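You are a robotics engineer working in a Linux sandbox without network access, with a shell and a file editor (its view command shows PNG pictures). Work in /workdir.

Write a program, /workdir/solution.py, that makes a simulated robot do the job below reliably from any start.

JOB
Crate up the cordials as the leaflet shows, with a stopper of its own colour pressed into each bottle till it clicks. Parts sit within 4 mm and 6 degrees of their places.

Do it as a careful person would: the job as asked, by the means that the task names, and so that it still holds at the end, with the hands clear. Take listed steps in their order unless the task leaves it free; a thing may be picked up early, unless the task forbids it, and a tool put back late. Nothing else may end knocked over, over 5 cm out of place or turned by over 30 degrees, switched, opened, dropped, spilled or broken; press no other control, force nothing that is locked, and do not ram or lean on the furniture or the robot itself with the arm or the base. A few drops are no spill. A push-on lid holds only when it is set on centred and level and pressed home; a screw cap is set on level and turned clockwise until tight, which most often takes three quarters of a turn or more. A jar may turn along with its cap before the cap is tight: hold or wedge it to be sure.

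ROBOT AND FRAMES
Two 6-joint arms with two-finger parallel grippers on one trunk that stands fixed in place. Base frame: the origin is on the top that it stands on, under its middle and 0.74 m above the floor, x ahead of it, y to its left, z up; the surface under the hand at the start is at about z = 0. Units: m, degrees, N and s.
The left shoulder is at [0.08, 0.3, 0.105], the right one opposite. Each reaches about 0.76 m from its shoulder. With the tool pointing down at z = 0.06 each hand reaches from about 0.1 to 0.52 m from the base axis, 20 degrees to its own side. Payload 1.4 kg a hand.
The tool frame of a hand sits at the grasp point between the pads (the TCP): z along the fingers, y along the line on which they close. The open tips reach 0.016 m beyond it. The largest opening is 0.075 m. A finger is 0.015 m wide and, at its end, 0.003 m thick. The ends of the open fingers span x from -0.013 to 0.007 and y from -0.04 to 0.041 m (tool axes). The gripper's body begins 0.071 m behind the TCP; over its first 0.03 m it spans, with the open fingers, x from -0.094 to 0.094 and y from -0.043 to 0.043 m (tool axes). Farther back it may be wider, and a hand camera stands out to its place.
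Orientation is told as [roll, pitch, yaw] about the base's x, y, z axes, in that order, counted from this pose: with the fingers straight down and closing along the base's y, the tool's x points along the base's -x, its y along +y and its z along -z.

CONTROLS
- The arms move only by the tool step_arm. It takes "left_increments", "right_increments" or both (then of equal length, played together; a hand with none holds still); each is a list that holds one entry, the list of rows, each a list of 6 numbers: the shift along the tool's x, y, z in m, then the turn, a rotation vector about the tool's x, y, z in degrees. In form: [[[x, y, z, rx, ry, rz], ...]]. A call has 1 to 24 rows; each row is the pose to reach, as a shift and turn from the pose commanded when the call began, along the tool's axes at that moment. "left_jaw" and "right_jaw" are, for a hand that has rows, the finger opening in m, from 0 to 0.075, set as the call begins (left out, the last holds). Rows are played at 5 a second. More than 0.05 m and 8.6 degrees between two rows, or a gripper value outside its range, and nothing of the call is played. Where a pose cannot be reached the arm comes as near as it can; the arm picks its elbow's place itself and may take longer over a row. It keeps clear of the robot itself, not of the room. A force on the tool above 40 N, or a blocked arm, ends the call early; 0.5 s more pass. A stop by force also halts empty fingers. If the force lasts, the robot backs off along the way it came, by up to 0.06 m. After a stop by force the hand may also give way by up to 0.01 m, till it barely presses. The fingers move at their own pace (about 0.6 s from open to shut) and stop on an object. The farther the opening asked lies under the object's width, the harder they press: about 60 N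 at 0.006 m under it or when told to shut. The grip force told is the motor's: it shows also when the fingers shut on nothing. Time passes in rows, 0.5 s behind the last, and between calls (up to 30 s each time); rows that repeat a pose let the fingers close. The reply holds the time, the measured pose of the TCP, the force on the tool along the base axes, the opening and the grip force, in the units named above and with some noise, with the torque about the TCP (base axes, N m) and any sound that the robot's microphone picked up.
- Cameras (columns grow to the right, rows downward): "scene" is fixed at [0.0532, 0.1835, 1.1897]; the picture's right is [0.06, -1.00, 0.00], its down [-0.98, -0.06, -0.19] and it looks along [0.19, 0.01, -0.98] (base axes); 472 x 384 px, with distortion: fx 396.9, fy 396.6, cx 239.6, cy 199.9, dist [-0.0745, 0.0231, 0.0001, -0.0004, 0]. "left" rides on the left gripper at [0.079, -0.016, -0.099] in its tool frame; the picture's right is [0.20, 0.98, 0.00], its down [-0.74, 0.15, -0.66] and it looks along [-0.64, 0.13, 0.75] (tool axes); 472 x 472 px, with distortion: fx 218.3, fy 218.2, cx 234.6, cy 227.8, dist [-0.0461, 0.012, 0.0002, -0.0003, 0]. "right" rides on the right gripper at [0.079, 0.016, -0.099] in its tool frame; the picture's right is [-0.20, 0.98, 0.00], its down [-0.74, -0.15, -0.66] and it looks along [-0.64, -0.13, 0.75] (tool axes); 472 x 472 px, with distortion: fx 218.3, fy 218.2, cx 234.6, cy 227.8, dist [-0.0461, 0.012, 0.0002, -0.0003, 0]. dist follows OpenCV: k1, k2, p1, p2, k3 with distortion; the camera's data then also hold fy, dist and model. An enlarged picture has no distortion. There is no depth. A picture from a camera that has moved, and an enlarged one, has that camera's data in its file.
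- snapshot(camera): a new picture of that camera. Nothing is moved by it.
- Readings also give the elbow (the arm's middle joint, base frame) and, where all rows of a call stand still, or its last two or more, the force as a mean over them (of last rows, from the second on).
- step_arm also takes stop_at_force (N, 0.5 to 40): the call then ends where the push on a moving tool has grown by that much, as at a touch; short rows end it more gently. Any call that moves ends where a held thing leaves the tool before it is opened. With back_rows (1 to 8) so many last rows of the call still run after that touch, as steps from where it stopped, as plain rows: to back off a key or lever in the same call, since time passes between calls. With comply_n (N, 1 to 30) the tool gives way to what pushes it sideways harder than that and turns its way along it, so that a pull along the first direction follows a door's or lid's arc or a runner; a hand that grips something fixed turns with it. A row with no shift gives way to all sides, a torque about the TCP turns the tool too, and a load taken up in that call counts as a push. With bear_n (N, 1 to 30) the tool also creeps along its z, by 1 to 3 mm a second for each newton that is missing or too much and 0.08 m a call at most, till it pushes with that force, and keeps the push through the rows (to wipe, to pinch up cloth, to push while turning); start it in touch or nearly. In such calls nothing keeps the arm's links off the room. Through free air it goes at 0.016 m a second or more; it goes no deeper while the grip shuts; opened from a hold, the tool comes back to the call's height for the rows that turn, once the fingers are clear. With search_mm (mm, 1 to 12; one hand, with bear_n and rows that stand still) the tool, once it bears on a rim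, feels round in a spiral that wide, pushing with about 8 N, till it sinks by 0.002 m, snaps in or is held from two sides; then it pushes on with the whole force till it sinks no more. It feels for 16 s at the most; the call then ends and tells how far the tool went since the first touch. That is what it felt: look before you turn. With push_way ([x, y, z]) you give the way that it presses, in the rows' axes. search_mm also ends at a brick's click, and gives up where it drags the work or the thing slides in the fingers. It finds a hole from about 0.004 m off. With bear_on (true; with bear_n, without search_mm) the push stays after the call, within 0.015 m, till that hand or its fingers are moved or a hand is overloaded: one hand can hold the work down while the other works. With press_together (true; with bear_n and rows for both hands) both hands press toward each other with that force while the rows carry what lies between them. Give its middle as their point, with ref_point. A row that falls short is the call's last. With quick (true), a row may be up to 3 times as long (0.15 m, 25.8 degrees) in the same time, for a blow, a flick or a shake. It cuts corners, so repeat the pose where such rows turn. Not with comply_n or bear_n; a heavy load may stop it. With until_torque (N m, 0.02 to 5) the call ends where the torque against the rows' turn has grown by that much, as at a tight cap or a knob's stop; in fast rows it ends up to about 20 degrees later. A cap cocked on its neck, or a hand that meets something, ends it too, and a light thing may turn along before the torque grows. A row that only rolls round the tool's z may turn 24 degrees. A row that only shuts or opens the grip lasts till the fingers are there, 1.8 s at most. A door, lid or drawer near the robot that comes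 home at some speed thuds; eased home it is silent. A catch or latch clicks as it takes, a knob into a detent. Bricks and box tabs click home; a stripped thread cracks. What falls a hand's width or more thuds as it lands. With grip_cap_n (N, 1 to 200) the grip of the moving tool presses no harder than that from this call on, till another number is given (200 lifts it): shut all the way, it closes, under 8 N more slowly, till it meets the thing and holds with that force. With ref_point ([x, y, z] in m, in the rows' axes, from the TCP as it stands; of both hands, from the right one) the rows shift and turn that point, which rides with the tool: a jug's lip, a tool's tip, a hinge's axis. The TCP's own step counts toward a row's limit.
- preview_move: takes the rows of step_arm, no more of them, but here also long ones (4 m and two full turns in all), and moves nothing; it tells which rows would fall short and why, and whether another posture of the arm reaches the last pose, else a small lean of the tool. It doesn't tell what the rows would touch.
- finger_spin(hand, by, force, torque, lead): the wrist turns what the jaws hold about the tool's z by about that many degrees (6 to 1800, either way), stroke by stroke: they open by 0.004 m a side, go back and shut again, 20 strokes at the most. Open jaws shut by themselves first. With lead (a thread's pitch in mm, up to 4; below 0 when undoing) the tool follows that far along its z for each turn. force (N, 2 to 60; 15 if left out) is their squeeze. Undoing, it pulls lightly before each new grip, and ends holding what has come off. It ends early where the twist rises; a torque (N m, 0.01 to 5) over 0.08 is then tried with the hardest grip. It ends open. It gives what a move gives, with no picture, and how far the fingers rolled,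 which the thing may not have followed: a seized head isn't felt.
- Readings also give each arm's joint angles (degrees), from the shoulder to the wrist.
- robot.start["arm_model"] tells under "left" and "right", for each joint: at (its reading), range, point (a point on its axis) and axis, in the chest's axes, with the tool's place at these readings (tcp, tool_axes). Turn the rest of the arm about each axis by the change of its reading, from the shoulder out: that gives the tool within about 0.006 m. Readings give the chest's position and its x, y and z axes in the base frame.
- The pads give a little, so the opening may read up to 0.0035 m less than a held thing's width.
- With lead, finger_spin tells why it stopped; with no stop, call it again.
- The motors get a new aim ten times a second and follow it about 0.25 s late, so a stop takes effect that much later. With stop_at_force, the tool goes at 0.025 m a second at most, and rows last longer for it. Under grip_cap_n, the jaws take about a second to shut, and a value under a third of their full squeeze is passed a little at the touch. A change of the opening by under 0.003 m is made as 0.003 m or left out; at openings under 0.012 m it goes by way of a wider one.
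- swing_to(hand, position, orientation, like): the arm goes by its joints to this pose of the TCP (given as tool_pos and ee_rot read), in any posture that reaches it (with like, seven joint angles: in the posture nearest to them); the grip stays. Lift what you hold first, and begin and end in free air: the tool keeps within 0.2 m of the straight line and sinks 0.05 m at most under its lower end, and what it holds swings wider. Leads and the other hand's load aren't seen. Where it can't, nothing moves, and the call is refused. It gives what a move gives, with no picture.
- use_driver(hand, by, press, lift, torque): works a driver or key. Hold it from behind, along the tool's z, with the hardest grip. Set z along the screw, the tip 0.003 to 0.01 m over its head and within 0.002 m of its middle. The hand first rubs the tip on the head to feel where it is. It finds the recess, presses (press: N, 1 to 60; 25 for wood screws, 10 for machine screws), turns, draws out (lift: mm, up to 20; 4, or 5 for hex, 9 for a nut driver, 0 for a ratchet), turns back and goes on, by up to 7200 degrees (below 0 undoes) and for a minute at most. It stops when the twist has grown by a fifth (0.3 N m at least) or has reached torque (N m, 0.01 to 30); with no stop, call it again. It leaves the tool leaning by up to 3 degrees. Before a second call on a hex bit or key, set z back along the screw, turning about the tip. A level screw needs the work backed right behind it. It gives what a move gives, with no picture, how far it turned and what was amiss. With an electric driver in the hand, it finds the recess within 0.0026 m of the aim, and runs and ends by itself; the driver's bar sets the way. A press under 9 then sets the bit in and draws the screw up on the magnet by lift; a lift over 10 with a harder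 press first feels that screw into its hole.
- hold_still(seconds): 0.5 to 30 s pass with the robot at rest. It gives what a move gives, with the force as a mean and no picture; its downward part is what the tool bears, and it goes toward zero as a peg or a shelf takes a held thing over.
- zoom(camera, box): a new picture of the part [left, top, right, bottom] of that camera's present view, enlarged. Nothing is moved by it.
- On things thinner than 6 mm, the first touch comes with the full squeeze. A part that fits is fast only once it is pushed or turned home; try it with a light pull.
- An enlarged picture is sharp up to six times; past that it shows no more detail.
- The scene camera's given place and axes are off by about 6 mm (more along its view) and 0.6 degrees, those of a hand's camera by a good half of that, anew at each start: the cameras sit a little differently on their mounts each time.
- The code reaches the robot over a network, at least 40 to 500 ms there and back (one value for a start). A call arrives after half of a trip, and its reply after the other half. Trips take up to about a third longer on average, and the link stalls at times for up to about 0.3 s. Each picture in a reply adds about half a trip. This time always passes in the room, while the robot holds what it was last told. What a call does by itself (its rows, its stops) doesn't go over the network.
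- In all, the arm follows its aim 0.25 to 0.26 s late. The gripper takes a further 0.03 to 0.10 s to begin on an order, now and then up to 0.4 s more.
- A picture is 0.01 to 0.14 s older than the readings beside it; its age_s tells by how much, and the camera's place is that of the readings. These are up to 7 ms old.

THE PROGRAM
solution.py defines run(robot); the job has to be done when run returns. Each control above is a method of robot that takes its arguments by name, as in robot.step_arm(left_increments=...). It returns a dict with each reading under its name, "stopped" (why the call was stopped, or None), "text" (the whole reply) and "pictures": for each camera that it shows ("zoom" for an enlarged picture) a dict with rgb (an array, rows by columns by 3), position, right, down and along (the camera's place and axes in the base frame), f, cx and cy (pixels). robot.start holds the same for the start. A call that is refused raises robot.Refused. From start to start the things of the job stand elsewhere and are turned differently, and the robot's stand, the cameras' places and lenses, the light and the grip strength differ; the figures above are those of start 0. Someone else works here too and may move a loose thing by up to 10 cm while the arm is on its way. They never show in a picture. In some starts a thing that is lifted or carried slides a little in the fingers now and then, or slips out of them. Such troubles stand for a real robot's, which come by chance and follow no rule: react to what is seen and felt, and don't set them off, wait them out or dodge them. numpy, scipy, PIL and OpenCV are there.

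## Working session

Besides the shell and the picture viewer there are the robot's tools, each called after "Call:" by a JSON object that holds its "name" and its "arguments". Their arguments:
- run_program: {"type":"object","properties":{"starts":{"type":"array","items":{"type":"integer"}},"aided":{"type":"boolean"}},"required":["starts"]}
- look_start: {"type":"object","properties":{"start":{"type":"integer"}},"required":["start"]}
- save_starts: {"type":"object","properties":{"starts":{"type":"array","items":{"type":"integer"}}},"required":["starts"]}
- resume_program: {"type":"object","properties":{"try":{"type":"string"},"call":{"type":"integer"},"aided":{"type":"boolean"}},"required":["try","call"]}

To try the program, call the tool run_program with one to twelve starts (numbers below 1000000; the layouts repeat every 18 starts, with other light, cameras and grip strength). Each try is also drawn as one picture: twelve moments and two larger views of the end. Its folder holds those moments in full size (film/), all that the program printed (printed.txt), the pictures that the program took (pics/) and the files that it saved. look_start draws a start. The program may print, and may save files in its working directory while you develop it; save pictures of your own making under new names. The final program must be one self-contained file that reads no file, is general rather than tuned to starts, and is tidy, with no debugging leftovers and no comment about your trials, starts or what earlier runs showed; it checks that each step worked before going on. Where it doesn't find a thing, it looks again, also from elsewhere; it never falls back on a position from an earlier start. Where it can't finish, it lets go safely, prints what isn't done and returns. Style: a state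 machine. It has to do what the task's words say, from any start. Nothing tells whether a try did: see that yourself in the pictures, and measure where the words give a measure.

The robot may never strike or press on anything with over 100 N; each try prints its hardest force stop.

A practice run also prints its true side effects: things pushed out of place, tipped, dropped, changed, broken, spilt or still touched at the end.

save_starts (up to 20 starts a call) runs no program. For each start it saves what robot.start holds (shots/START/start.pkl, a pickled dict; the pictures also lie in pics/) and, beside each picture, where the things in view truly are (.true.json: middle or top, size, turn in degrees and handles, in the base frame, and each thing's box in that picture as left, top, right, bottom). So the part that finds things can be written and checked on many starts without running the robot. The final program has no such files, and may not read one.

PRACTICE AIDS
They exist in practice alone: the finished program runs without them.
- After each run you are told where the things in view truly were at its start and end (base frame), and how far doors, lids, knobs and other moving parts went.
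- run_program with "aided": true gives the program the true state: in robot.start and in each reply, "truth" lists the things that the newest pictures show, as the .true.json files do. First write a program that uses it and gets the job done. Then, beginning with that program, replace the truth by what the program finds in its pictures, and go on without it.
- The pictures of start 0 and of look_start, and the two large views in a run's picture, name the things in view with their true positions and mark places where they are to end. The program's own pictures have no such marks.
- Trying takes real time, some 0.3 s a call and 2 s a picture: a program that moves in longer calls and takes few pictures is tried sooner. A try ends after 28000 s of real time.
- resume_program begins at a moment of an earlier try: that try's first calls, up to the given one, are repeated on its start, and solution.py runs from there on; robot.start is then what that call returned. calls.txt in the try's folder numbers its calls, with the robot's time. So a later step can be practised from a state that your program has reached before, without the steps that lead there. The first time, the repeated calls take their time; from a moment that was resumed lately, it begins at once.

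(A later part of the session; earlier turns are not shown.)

View /workdir/runs/044_start1006/film.png

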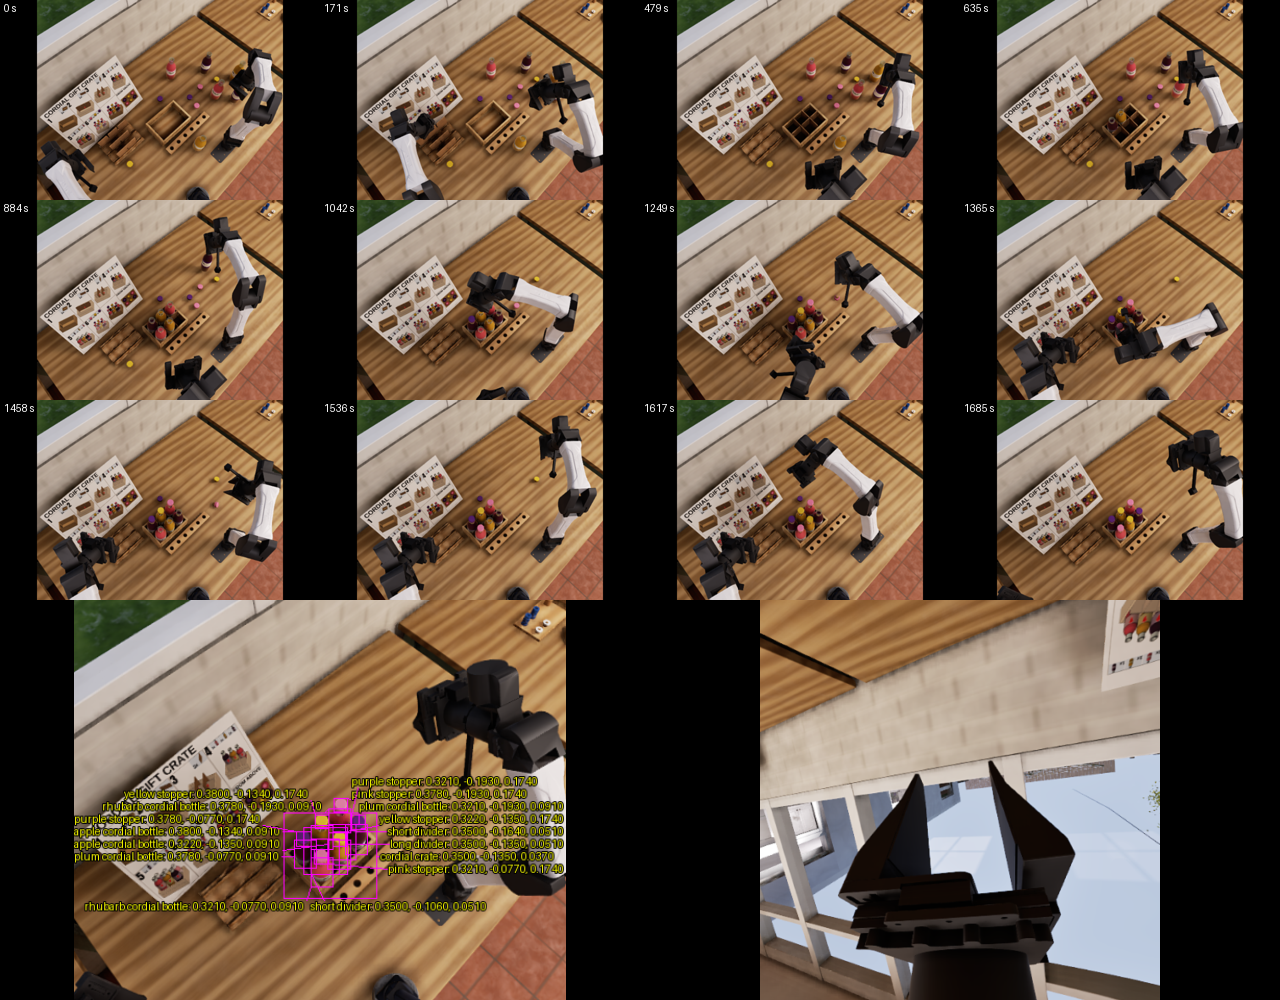

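```bash
cd /workdir && grep -n -B4 -A4 "swing_to" runs/044_start1009/calls.txt; for s in 1000 1001 1002 1003 1004 1005 1006 1007 1008 1009 1010 1011; do echo "== $s $(tail -1 runs/044_start$s/calls.txt) same=$(cmp -s runs/044_start$s/solution.py solution.py && echo yes)"; grep -v "crate is packed" runs/044_start$s/printed.txt; done; grep -n -i -E "start [0-9]|trial|earlier run|debug|TODO|open\(|pickle|imwrite|truth" solution.py | head
```

```text
514-514 1050.9 s step_arm
515-515 1052.4 s step_arm
516-516 1054.4 s step_arm
517-517 1057.2 s step_arm
518:518 1058.2 s swing_to
519-519 1060.3 s step_arm
520-520 1062.5 s step_arm
521-521 1062.8 s zoom
522-522 1063.2 s zoom
--
694-694 1376.2 s step_arm
695-695 1378.2 s step_arm
696-696 1383.8 s step_arm
697-697 1387.3 s step_arm
698:698 1388.5 s swing_to
699-699 1389.9 s step_arm
700-700 1391.9 s step_arm
701-701 1396.1 s step_arm
702-702 1396.4 s zoom
--
876-876 1752.8 s step_arm
877-877 1758.4 s step_arm
878-878 1764.1 s step_arm
879-879 1767.2 s step_arm
880:880 1768.3 s swing_to
881-881 1769.7 s step_arm
882-882 1771.8 s step_arm
883-883 1775.8 s step_arm
884-884 1776.1 s zoom
== 1000 973 1629.8 s zoom same=yes
Trouble: the rhubarb bottle does not sit right.
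Trouble: the rhubarb bottle does not sit right.
Trouble: the apple bottle does not sit right.
Trouble: the plum stopper is not where it was.
== 1001 745 1473.2 s zoom same=yes
== 1002 833 1458.9 s zoom same=yes
== 1003 843 1572.5 s zoom same=yes
Trouble: the apple bottle does not sit right.
Trouble: the plum bottle does not sit right.
== 1004 798 1506.7 s zoom same=yes
== 1005 850 1424.3 s zoom same=yes
The apple bottle has slid in the fingers and is taken anew.
== 1006 990 1684.8 s zoom same=yes
Trouble: the rhubarb stopper is not where it was.
Trouble: the rhubarb stopper is not seen in the fingers.
Trouble: the rhubarb stopper is not seen in the fingers.
Trouble: the rhubarb stopper is not seen in the fingers.
== 1007 872 1521.2 s zoom same=yes
Trouble: the apple stopper is not between the fingers.
Trouble: the apple stopper is not where it was.
== 1008 841 1453.8 s zoom same=yes
== 1009 931 1868.7 s zoom same=yes
Trouble: the left arm was stopped.
== 1010 821 1671.1 s zoom same=yes
== 1011 933 2041.5 s zoom same=yes
Trouble: the rhubarb stopper is not between the fingers.
1680:    def trial(self, thing, T, scale, views):
1744:        (trust, _), (other, T) = (self.trial(rack, T, 0.3, [view]) for T in [rack.pose] + self.likenesses(rack))
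1774:        trials = [(self.trial(thing, T, thing.shape.guess_doubt, [paints.view])[0], T) for T in guesses]
1775:        trials = [(trust.sum(), T) for trust, T in trials if trust.sum() > 25 and trust.mean() > self.least_trust]
1776:        if trials:
1777:            self.accept(thing, max(trials, key=lambda trial: trial[0])[1], paints.view)
1786:                fallen, (trust, T) = T[2, 2] < 0.9, self.trial(thing, T, thing.shape.guess_doubt, [paints.view])
2136:        trials = [self.survey.trial(thing, T, scale, order) for T, scale in guesses for order in orders]
2137:        best, T = max(trials, key=lambda trial: merit_of(trial[0]), default=(trust, None))
```

```bash
cd /workdir && ls runs/044_start1009/pics | grep png | awk -F_ '($1>=505&&$1<=525)||($1>=680&&$1<=712)||($1>=862&&$1<=895)' | tr '\n' ' '; echo; sed -n '505,519p;684,700p;866,882p' runs/044_start1009/calls.txt | tr '\n' ';'; echo; grep -n "except Trouble" -A4 solution.py
```

```text
506_scene.png 507_zoom.png 508_zoom.png 509_zoom.png 514_zoom.png 515_zoom.png 516_zoom.png 686_zoom.png 687_zoom.png 688_zoom.png 697_zoom.png 698_zoom.png 699_zoom.png 706_scene.png 707_left.png 709_zoom.png 710_zoom.png 712_zoom.png 875_zoom.png 876_zoom.png 877_zoom.png 879_scene.png 880_left.png 882_zoom.png 883_zoom.png 885_zoom.png 892_zoom.png 893_zoom.png 894_scene.png 
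505 1035.8 s step_arm;506 1041.1 s step_arm;507 1041.4 s snapshot;508 1041.9 s snapshot;509 1044.2 s step_arm;510 1044.5 s zoom;511 1044.9 s zoom;512 1049.0 s step_arm;513 1049.3 s zoom;514 1050.9 s step_arm;515 1052.4 s step_arm;516 1054.4 s step_arm;517 1057.2 s step_arm;518 1058.2 s swing_to;519 1060.3 s step_arm;684 1358.4 s step_arm;685 1359.8 s step_arm;686 1361.2 s step_arm;687 1363.0 s step_arm;688 1363.3 s zoom;689 1363.7 s zoom;690 1366.9 s step_arm;691 1369.2 s step_arm;692 1371.8 s step_arm;693 1374.0 s step_arm;694 1376.2 s step_arm;695 1378.2 s step_arm;696 1383.8 s step_arm;697 1387.3 s step_arm;698 1388.5 s swing_to;699 1389.9 s step_arm;700 1391.9 s step_arm;866 1732.3 s zoom;867 1735.6 s step_arm;868 1737.4 s step_arm;869 1738.8 s step_arm;870 1740.2 s step_arm;871 1742.3 s step_arm;872 1744.6 s step_arm;873 1747.0 s step_arm;874 1748.8 s step_arm;875 1750.8 s step_arm;876 1752.8 s step_arm;877 1758.4 s step_arm;878 1764.1 s step_arm;879 1767.2 s step_arm;880 1768.3 s swing_to;881 1769.7 s step_arm;882 1771.8 s step_arm;
2797:        except Trouble:
2798-            if arm.lost_load:
2799-                raise
2800-        return self.release
2801-
```

```bash
cd /workdir && sed -n 2735,2890p solution.py
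```

```text
                raise Trouble(f"the {leg.thing.name} is not seen in the fingers")
            if bearer and sum(verdicts[bearer]) + sum(verdicts[bearer.root]) < 0:
                self.survey.lose(bearer.root)
                return self.search
            miss = arm.miss(self.setting_pose(leg.target.rise), self.key_points())
            if norm(miss[:, :2]).max() > 0.025:
                raise Trouble(f"the {leg.thing.name} is far off its target")
            arm.settle(self.setting_pose(leg.target.rise), self.key_points())
            if norm(miss).max() < 0.003:
                break
        return self.lower

    def lower(self):
        """Lowers the held thing step by step. Where it is held up, it is by turns pushed a little and aimed anew."""
        leg, arm, entries = self.leg, self.leg.arm, (*self.leg.target.entries, 0.0, -1.0)
        wanted = lowest = self.height()
        tries, aside, stride = 0, np.eye(4), 0.024
        for _ in range(50):
            height, off = self.height(), norm(arm.miss(aside @ self.setting_pose(), self.key_points())[:, :2].mean(0))
            lowest, tries = (height, 0) if height < lowest - 0.005 else (lowest, tries)
            if tries > 6 or height < -0.008:
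                break
            if leg.thing.kind == "bottle" and leg.target.bearer and height < 0.015:
                return self.stand
            if height - wanted < 0.005:  # it follows: go on, in short steps past each entry
                wanted = min(wanted, height + 0.002)
                entry = max(entry for entry in entries if entry - 0.004 < max(wanted, height))
                wanted = max(wanted - stride, min(entry + 0.003, wanted - 0.005)) if entry >= 0 else wanted - 0.005
                arm.glide(aside @ self.setting_pose(wanted), 0.006, learn=0.5 * (wanted > entries[0]), push=0)
            elif height < (0.03 if leg.retreats and not leg.target.bearer else 0.007):  # it has landed
                arm.glide(self.setting_pose(height - 0.002), learn=0, push=5)
                return self.press if leg.target.in_neck and leg.finishes else self.release
            elif arm.push == 0 and off < 0.0025:  # it is held up though in line
                wanted, push = height - 0.007, min(1 + 1.5 * tries, self.MOST_PUSH[leg.thing.kind])
                arm.glide(aside @ self.setting_pose(wanted), 0.006, learn=0, push=push)
            else:  # it may have tipped in the fingers: ease off, look, and level it at its higher end
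                tries, stride = tries + 1, 0.01
                aside = pose(circle(0.002 * (tries > 1), 0, np.array([2.4 * tries]))[0])
                arm.glide(aside @ self.setting_pose(height + 0.005), learn=0, push=0)
                self.measure()
                top = arm.miss(self.setting_pose(), self.key_points())[:, 2].max()
                arm.settle(aside @ self.setting_pose(max(top, height + 0.005)), self.key_points(), 0.001)
                wanted = self.height()
        raise Trouble(f"the {leg.thing.name} does not go into its place")

    def stand(self):
        """Stands a bottle in its cell. The arm is eased just as the floor takes the weight, lest it spring aside."""
        arm = self.leg.arm
        arm.glide(self.setting_pose(0.01), 0.006, learn=0, push=0)
        self.measure()
        arm.settle(self.setting_pose(0.007), self.key_points())
        arm.glide(self.setting_pose(), 0.004, learn=0, push=0)
        arm.glide(self.setting_pose(), learn=0, push=5)
        return self.release

    def press(self):
        """Presses a stopper harder and harder till it snaps in."""
        arm = self.leg.arm
        try:
            for push in self.SNAP_PUSHES:
                if not self.rig.heard:
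                    arm.pulse(self.setting_pose(self.height()), push)
        except Trouble:
            if arm.lost_load:
                raise
        return self.release

    def release(self):
        leg, arm, thing = self.leg, self.leg.arm, self.leg.thing
        arm.let_go(leg.hold.opening)
        thing.bearer = leg.target.bearer
        self.survey.suppose(thing, leg.target.pose @ leg.setting, 0.6)
        arm.glide(lifted(arm.pose, HOVER), 0.01, learn=0)
        return self.verify

    def verify(self):
        """Checks that the thing sits in its place; for a stopper, that it has clicked."""
        arm, thing, target = self.leg.arm, self.leg.thing, self.leg.target
        if sum(self.lookout.look([thing], (arm.hand, OTHER[arm.hand], "scene"), thorough=True)[thing]) < 0:
            self.survey.lose(thing)
            raise Trouble(f"the {thing.name} is not seen where it was set down")
        if isinstance(target, Place) and self.leg.finishes:
            if not (self.rig.heard if target.in_neck else target.seats(thing)):
                target.reseats += 1
                raise Trouble(f"the {thing.name} " + ("did not click" if target.in_neck else "does not sit right"))
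            thing.seat(target.local[2, 3])
            target.thing, self.troubles = thing, 0
        return self.choose

    # -- when a step has failed

    def recover(self):
        """Goes on with what is still held, else frees the hand."""
        leg = self.leg
        if leg is None:
            return self.search
        arm, leg.failures = leg.arm, leg.failures + 1
        if arm.load and not arm.lost_load and arm.load is not self.crate:
            return self.lift
        dropped = leg.thing.held
        if dropped:
            self.survey.lose(leg.thing)
        arm.let_go(max(leg.hold.opening, arm.jaw))
        self.pilot.climb(arm)
        if dropped:
            return self.trace
        return self.search if self.survey.missing() else self.choose

    def trace(self):
        """Looks whether what has slipped out came down on the leg's target or source."""
        leg, thing = self.leg, self.leg.thing
        for spot, turned in ((leg.target, leg.setting), (leg.source, leg.taking)):
            if spot.bearer:
                thing.bearer = spot.bearer
                self.survey.suppose(thing, spot.pose @ turned, 1)
                if sum(self.lookout.look([thing], CAMERAS, thorough=True)[thing]) > 0:
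                    return self.choose
                thing.bearer, thing.found = None, False
        return self.search

    # -- the end

    def withdraw(self):
        for arm in self.rig.arms.values():
            self.pilot.fly(arm, self.pilot.parked(arm, 15 * DEG))

    def inspect(self):
        """Takes the hands away and looks the crate over."""
        self.withdraw()
        verdicts = self.lookout.look([place.thing for place in self.places()], CAMERAS)
        for place in self.places():
            if sum(verdicts[place.thing]) < 0:
                place.thing = None
        return self.report

    def give_up(self):
        """Sets down what is held right where it is, and takes the hands away."""
        for arm in self.rig.arms.values():
            wanted = arm.pose
            while arm.load and not arm.lost_load and (arm.pose - wanted)[2, 3] < 0.007:
                wanted = lifted(wanted, -0.005)
                arm.glide(wanted, learn=0, push=0)
            if arm.load:
                self.survey.lose(arm.load)
                arm.let_go(self.leg.hold.opening)
                self.pilot.rise(arm)
        self.withdraw()
        return self.report

    def report(self):
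        undone = [place.name for place in self.places() if not place.thing] if self.stages else ["everything"]
        print(f"Not done: {', '.join(undone)}." if undone else "The crate is packed and all bottles are stoppered.")


def run(robot):
    Job(robot).run()
```

```bash
cd /workdir && cmp solution.py tmp/final_044.py && cat > solution.py <<'EOF'
def run(robot):
    print("stopped:", robot.start["stopped"])
    print(robot.start["text"])
EOF
cat solution.py
```

```text
def run(robot):
    print("stopped:", robot.start["stopped"])
    print(robot.start["text"])
```

Call:
{"name": "resume_program", "arguments": {"try": "044_start1009", "call": 517}}

```text
start 1009: the program ran to its end; ended at 1057 s after 0 calls; force stops 0; side effects: none; picture: runs/045_start1009/film.png
truly, at the start (base frame, m): cordial crate middle [0.56, 0.034, 0.037], turned -166.0 degrees; long divider middle [0.406, 0.42, 0.055], turned -65.0 degrees; short divider middle [0.316, 0.378, 0.055], turned -65.0 degrees; short divider middle [0.361, 0.399, 0.055], turned -65.0 degrees; plum cordial bottle middle [0.263, -0.191, 0.083], turned -106.0 degrees; apple cordial bottle middle [0.568, -0.125, 0.083], turned 112.0 degrees; rhubarb cordial bottle middle [0.362, -0.265, 0.083], turned -24.0 degrees; apple cordial bottle middle [0.131, -0.028, 0.083], turned -126.0 degrees; plum cordial bottle middle [0.481, -0.148, 0.083], turned 63.0 degrees; purple stopper middle [0.16, -0.277, 0.015], turned 21.0 degrees; yellow stopper middle [0.346, 0.221, 0.015], turned -139.0 degrees; pink stopper middle [0.129, 0.055, 0.015], turned 87.0 degrees; pink stopper middle [0.346, -0.083, 0.015], turned -52.0 degrees; yellow stopper middle [0.343, 0.165, 0.015], turned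 -177.0 degrees; purple stopper middle [0.391, 0.157, 0.015], turned 84.0 degrees; divider rack middle [0.361, 0.399, 0.013], turned -65.0 degrees
truly, at the end (base frame, m): cordial crate middle [0.54, 0.057, 0.037], turned -143.0 degrees; long divider middle [0.541, 0.057, 0.051], turned 37.0 degrees; short divider middle [0.518, 0.039, 0.051], turned -53.0 degrees; short divider middle [0.564, 0.075, 0.051], turned -51.0 degrees; plum cordial bottle middle [0.263, -0.191, 0.083], turned -106.0 degrees; apple cordial bottle middle [0.559, 0.034, 0.091], turned 129.0 degrees; rhubarb cordial bottle middle [0.513, -0.001, 0.091], turned 2.0 degrees; rhubarb cordial bottle middle [0.57, 0.115, 0.091], turned -32.0 degrees; apple cordial bottle middle [0.128, -0.032, 0.083], turned -123.0 degrees; plum cordial bottle middle [0.605, 0.069, 0.091], turned 89.0 degrees; purple stopper middle [0.16, -0.277, 0.015], turned 21.0 degrees; yellow stopper middle [0.346, 0.221, 0.015], turned -139.0 degrees; pink stopper middle [0.129, 0.055, 0.015], turned 87.0 degrees; yellow stopper middle [0.343, 0.165, 0.015], turned -177.0 degrees; purple stopper middle [0.391, 0.157, 0.015], turned 84.0 degrees; stopper block middle [0.245, 0.1, 0.009], turned -90.0 degrees
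stopped: stopped in row 8 (left hand): the held thing left the tool; the commanded pose is now the measured one
time_s: 1057.2
left_tool_pos: [0.1189, -0.0506, 0.1989]
left_ee_rot: [-4.3, -52.1, -77.8]
left_ft_force: [0.1, 0.0, 0.5]
left_wrist_torque: [0.0, 0.0, 0.02]
left_grip_width: 0.0
left_grasp_force: 25.1
left_joint angles: [78.7, -17.3, 0.0, 115.7, 29.4, 86.3, 0.5]
left_elbow: [0.0481, 0.3571, 0.3569]
right_tool_pos: [0.4975, -0.2015, 0.2672]
right_ee_rot: [-25.3, -22.5, 54.8]
right_ft_force: [-0.5, -0.1, -0.3]
right_wrist_torque: [0.01, 0.01, 0.03]
right_grip_width: 0.0745
right_grasp_force: 0.0
right_joint angles: [18.8, 28.8, 0.0, 38.7, 80.0, 98.2, -33.3]
right_elbow: [0.2, -0.253, 0.336]
left joints allow a turn about the tool's z of: [120.0, -120.0]
chest position: [-0.0001, -0.0001, 0.1049]
chest axes: [[1.0, 0.0, 0.0], [0.0, 1.0, 0.0], [0.0, 0.0, 1.0]]
stopped in row 8 (left hand): the held thing left the tool; the commanded pose is now the measured one
```

```bash
cd /workdir && cat solution.py | head -5 && md5sum tmp/final_044.py && ls runs | tail -3
```

```text
def run(robot):
    print("stopped:", robot.start["stopped"])
    print(robot.start["text"])
209d7d8449e31ec3b5266578bbfabd07  tmp/final_044.py
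044_start1010
044_start1011
045_start1009
```

Call:
{"name": "resume_program", "arguments": {"try": "044_start1009", "call": 697}}

```text
start 1009: the program ran to its end; ended at 1388 s after 0 calls; force stops 0; side effects: cc stopper is still touched; picture: runs/046_start1009/film.png
truly, at the start (base frame, m): cordial crate middle [0.56, 0.034, 0.037], turned -166.0 degrees; long divider middle [0.406, 0.42, 0.055], turned -65.0 degrees; short divider middle [0.316, 0.378, 0.055], turned -65.0 degrees; short divider middle [0.361, 0.399, 0.055], turned -65.0 degrees; plum cordial bottle middle [0.263, -0.191, 0.083], turned -106.0 degrees; apple cordial bottle middle [0.568, -0.125, 0.083], turned 112.0 degrees; rhubarb cordial bottle middle [0.362, -0.265, 0.083], turned -24.0 degrees; apple cordial bottle middle [0.131, -0.028, 0.083], turned -126.0 degrees; plum cordial bottle middle [0.481, -0.148, 0.083], turned 63.0 degrees; purple stopper middle [0.16, -0.277, 0.015], turned 21.0 degrees; yellow stopper middle [0.346, 0.221, 0.015], turned -139.0 degrees; pink stopper middle [0.129, 0.055, 0.015], turned 87.0 degrees; pink stopper middle [0.346, -0.083, 0.015], turned -52.0 degrees; yellow stopper middle [0.343, 0.165, 0.015], turned -177.0 degrees; purple stopper middle [0.391, 0.157, 0.015], turned 84.0 degrees; divider rack middle [0.361, 0.399, 0.013], turned -65.0 degrees
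truly, at the end (base frame, m): cordial crate middle [0.54, 0.057, 0.037], turned -143.0 degrees; short divider middle [0.518, 0.039, 0.051], turned -53.0 degrees; short divider middle [0.565, 0.075, 0.051], turned -53.0 degrees; plum cordial bottle middle [0.475, 0.044, 0.091], turned -39.0 degrees; apple cordial bottle middle [0.559, 0.034, 0.091], turned 129.0 degrees; rhubarb cordial bottle middle [0.513, -0.001, 0.091], turned 2.0 degrees; rhubarb cordial bottle middle [0.57, 0.115, 0.091], turned -33.0 degrees; apple cordial bottle middle [0.522, 0.079, 0.091], turned -56.0 degrees; plum cordial bottle middle [0.607, 0.068, 0.091], turned 89.0 degrees; purple stopper middle [0.607, 0.068, 0.174], turned 127.0 degrees; yellow stopper middle [0.346, 0.221, 0.015], turned -139.0 degrees; pink stopper middle [0.129, 0.055, 0.015], turned 87.0 degrees; pink stopper middle [0.346, -0.083, 0.015], turned -52.0 degrees; yellow stopper middle [0.343, 0.165, 0.015], turned -177.0 degrees; purple stopper middle [0.391, 0.157, 0.015], turned 84.0 degrees; whey dish middle [0.292, -1.015, 0.011], turned -90.0 degrees
stopped: stopped in row 14 (left hand): the arm was blocked; the commanded pose is now the measured one
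time_s: 1387.3
left_tool_pos: [0.5973, 0.0701, 0.1997]
left_ee_rot: [-3.3, -55.0, -20.9]
left_ft_force: [-5.4, 2.0, 2.7]
left_wrist_torque: [0.06, 0.07, 0.06]
left_grip_width: 0.0288
left_grasp_force: 51.3
left_joint angles: [22.5, 33.3, 0.0, 59.6, 32.1, 88.0, 0.9]
left_elbow: [0.2121, 0.2371, 0.3259]
right_tool_pos: [0.2801, -0.8763, 0.2693]
right_ee_rot: [65.6, -48.9, -110.0]
right_ft_force: [-0.4, -0.1, 0.0]
right_wrist_torque: [0.01, 0.01, 0.03]
right_grip_width: 0.0745
right_grasp_force: 0.0
right_joint angles: [-80.3, 43.1, 0.0, 43.1, 24.4, 50.4, 24.9]
right_elbow: [0.094, -0.498, 0.298]
left joints allow a turn about the tool's z of: [120.0, -120.0]
chest position: [-0.0001, -0.0001, 0.1049]
chest axes: [[1.0, 0.0, 0.0001], [0.0, 1.0, 0.0], [-0.0001, 0.0, 1.0]]
heard: snap
stops so far: 1
stopped in row 14 (left hand): the arm was blocked; the commanded pose is now the measured one
```

Call:
{"name": "resume_program", "arguments": {"try": "044_start1009", "call": 879}}

```text
start 1009: the program ran to its end; ended at 1767 s after 0 calls; force stops 0; side effects: cc stopper is still touched; picture: runs/047_start1009/film.png
truly, at the start (base frame, m): cordial crate middle [0.56, 0.034, 0.037], turned -166.0 degrees; long divider middle [0.406, 0.42, 0.055], turned -65.0 degrees; short divider middle [0.316, 0.378, 0.055], turned -65.0 degrees; short divider middle [0.361, 0.399, 0.055], turned -65.0 degrees; plum cordial bottle middle [0.263, -0.191, 0.083], turned -106.0 degrees; apple cordial bottle middle [0.568, -0.125, 0.083], turned 112.0 degrees; rhubarb cordial bottle middle [0.362, -0.265, 0.083], turned -24.0 degrees; apple cordial bottle middle [0.131, -0.028, 0.083], turned -126.0 degrees; plum cordial bottle middle [0.481, -0.148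, 0.083], turned 63.0 degrees; purple stopper middle [0.16, -0.277, 0.015], turned 21.0 degrees; yellow stopper middle [0.346, 0.221, 0.015], turned -139.0 degrees; pink stopper middle [0.129, 0.055, 0.015], turned 87.0 degrees; pink stopper middle [0.346, -0.083, 0.015], turned -52.0 degrees; yellow stopper middle [0.343, 0.165, 0.015], turned -177.0 degrees; purple stopper middle [0.391, 0.157, 0.015], turned 84.0 degrees; divider rack middle [0.361, 0.399, 0.013], turned -65.0 degrees
truly, at the end (base frame, m): cordial crate middle [0.541, 0.057, 0.037], turned -143.0 degrees; long divider middle [0.542, 0.057, 0.051], turned 37.0 degrees; short divider middle [0.518, 0.039, 0.051], turned -53.0 degrees; short divider middle [0.564, 0.075, 0.051], turned -51.0 degrees; plum cordial bottle middle [0.475, 0.044, 0.091], turned -39.0 degrees; apple cordial bottle middle [0.559, 0.034, 0.091], turned 129.0 degrees; rhubarb cordial bottle middle [0.513, -0.001, 0.091], turned 2.0 degrees; rhubarb cordial bottle middle [0.567, 0.116, 0.091], turned -32.0 degrees; apple cordial bottle middle [0.525, 0.078, 0.091], turned -55.0 degrees; plum cordial bottle middle [0.607, 0.068, 0.09], turned 88.0 degrees; purple stopper middle [0.607, 0.068, 0.174], turned 127.0 degrees; yellow stopper middle [0.527, 0.078, 0.174], turned -121.0 degrees; pink stopper middle [0.513, -0.001, 0.174], turned 45.0 degrees; pink stopper middle [0.567, 0.116, 0.174], turned 6.0 degrees; yellow stopper middle [0.559, 0.034, 0.174], turned 180.0 degrees; purple stopper middle [0.391, 0.157, 0.015], turned 84.0 degrees
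stopped: stopped in row 13 (left hand): the arm was blocked; the commanded pose is now the measured one
time_s: 1767.2
left_tool_pos: [0.5152, 0.0758, 0.1991]
left_ee_rot: [-4.1, -46.6, -10.3]
left_ft_force: [-1.1, 0.5, 6.6]
left_wrist_torque: [0.04, 0.18, 0.02]
left_grip_width: 0.0286
left_grasp_force: 51.3
left_joint angles: [28.0, 21.4, 0.0, 72.0, 40.6, 98.8, 12.2]
left_elbow: [0.1631, 0.2451, 0.3509]
right_tool_pos: [0.3816, -0.2163, 0.3637]
right_ee_rot: [14.8, -45.7, 4.8]
right_ft_force: [-0.4, 0.0, -0.2]
right_wrist_torque: [0.0, 0.01, 0.03]
right_grip_width: 0.0751
right_grasp_force: 0.0
right_joint angles: [8.1, 0.9, 0.0, 54.1, 78.8, 77.5, 2.3]
right_elbow: [0.084, -0.297, 0.369]
left joints allow a turn about the tool's z of: [130.0, -100.0]
chest position: [-0.0001, -0.0001, 0.1049]
chest axes: [[1.0, 0.0, 0.0001], [0.0, 1.0, 0.0], [-0.0001, 0.0, 1.0]]
stops so far: 2
stopped in row 13 (left hand): the arm was blocked; the commanded pose is now the measured one
```

```bash
cd /workdir && cp solution.py tmp/stub_print.py && cp tmp/final_044.py solution.py && md5sum solution.py && for s in 1000 1001 1002 1003 1004 1005 1006 1007 1008 1009 1010 1011; do echo "$s: $(grep swing_to runs/044_start$s/calls.txt | tr '\n' ';')"; done
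```

```text
209d7d8449e31ec3b5266578bbfabd07  solution.py
1000: 
1001: 
1002: 
1003: 
1004: 
1005: 
1006: 
1007: 
1008: 
1009: 518 1058.2 s swing_to;698 1388.5 s swing_to;880 1768.3 s swing_to;
1010: 
1011: 
```

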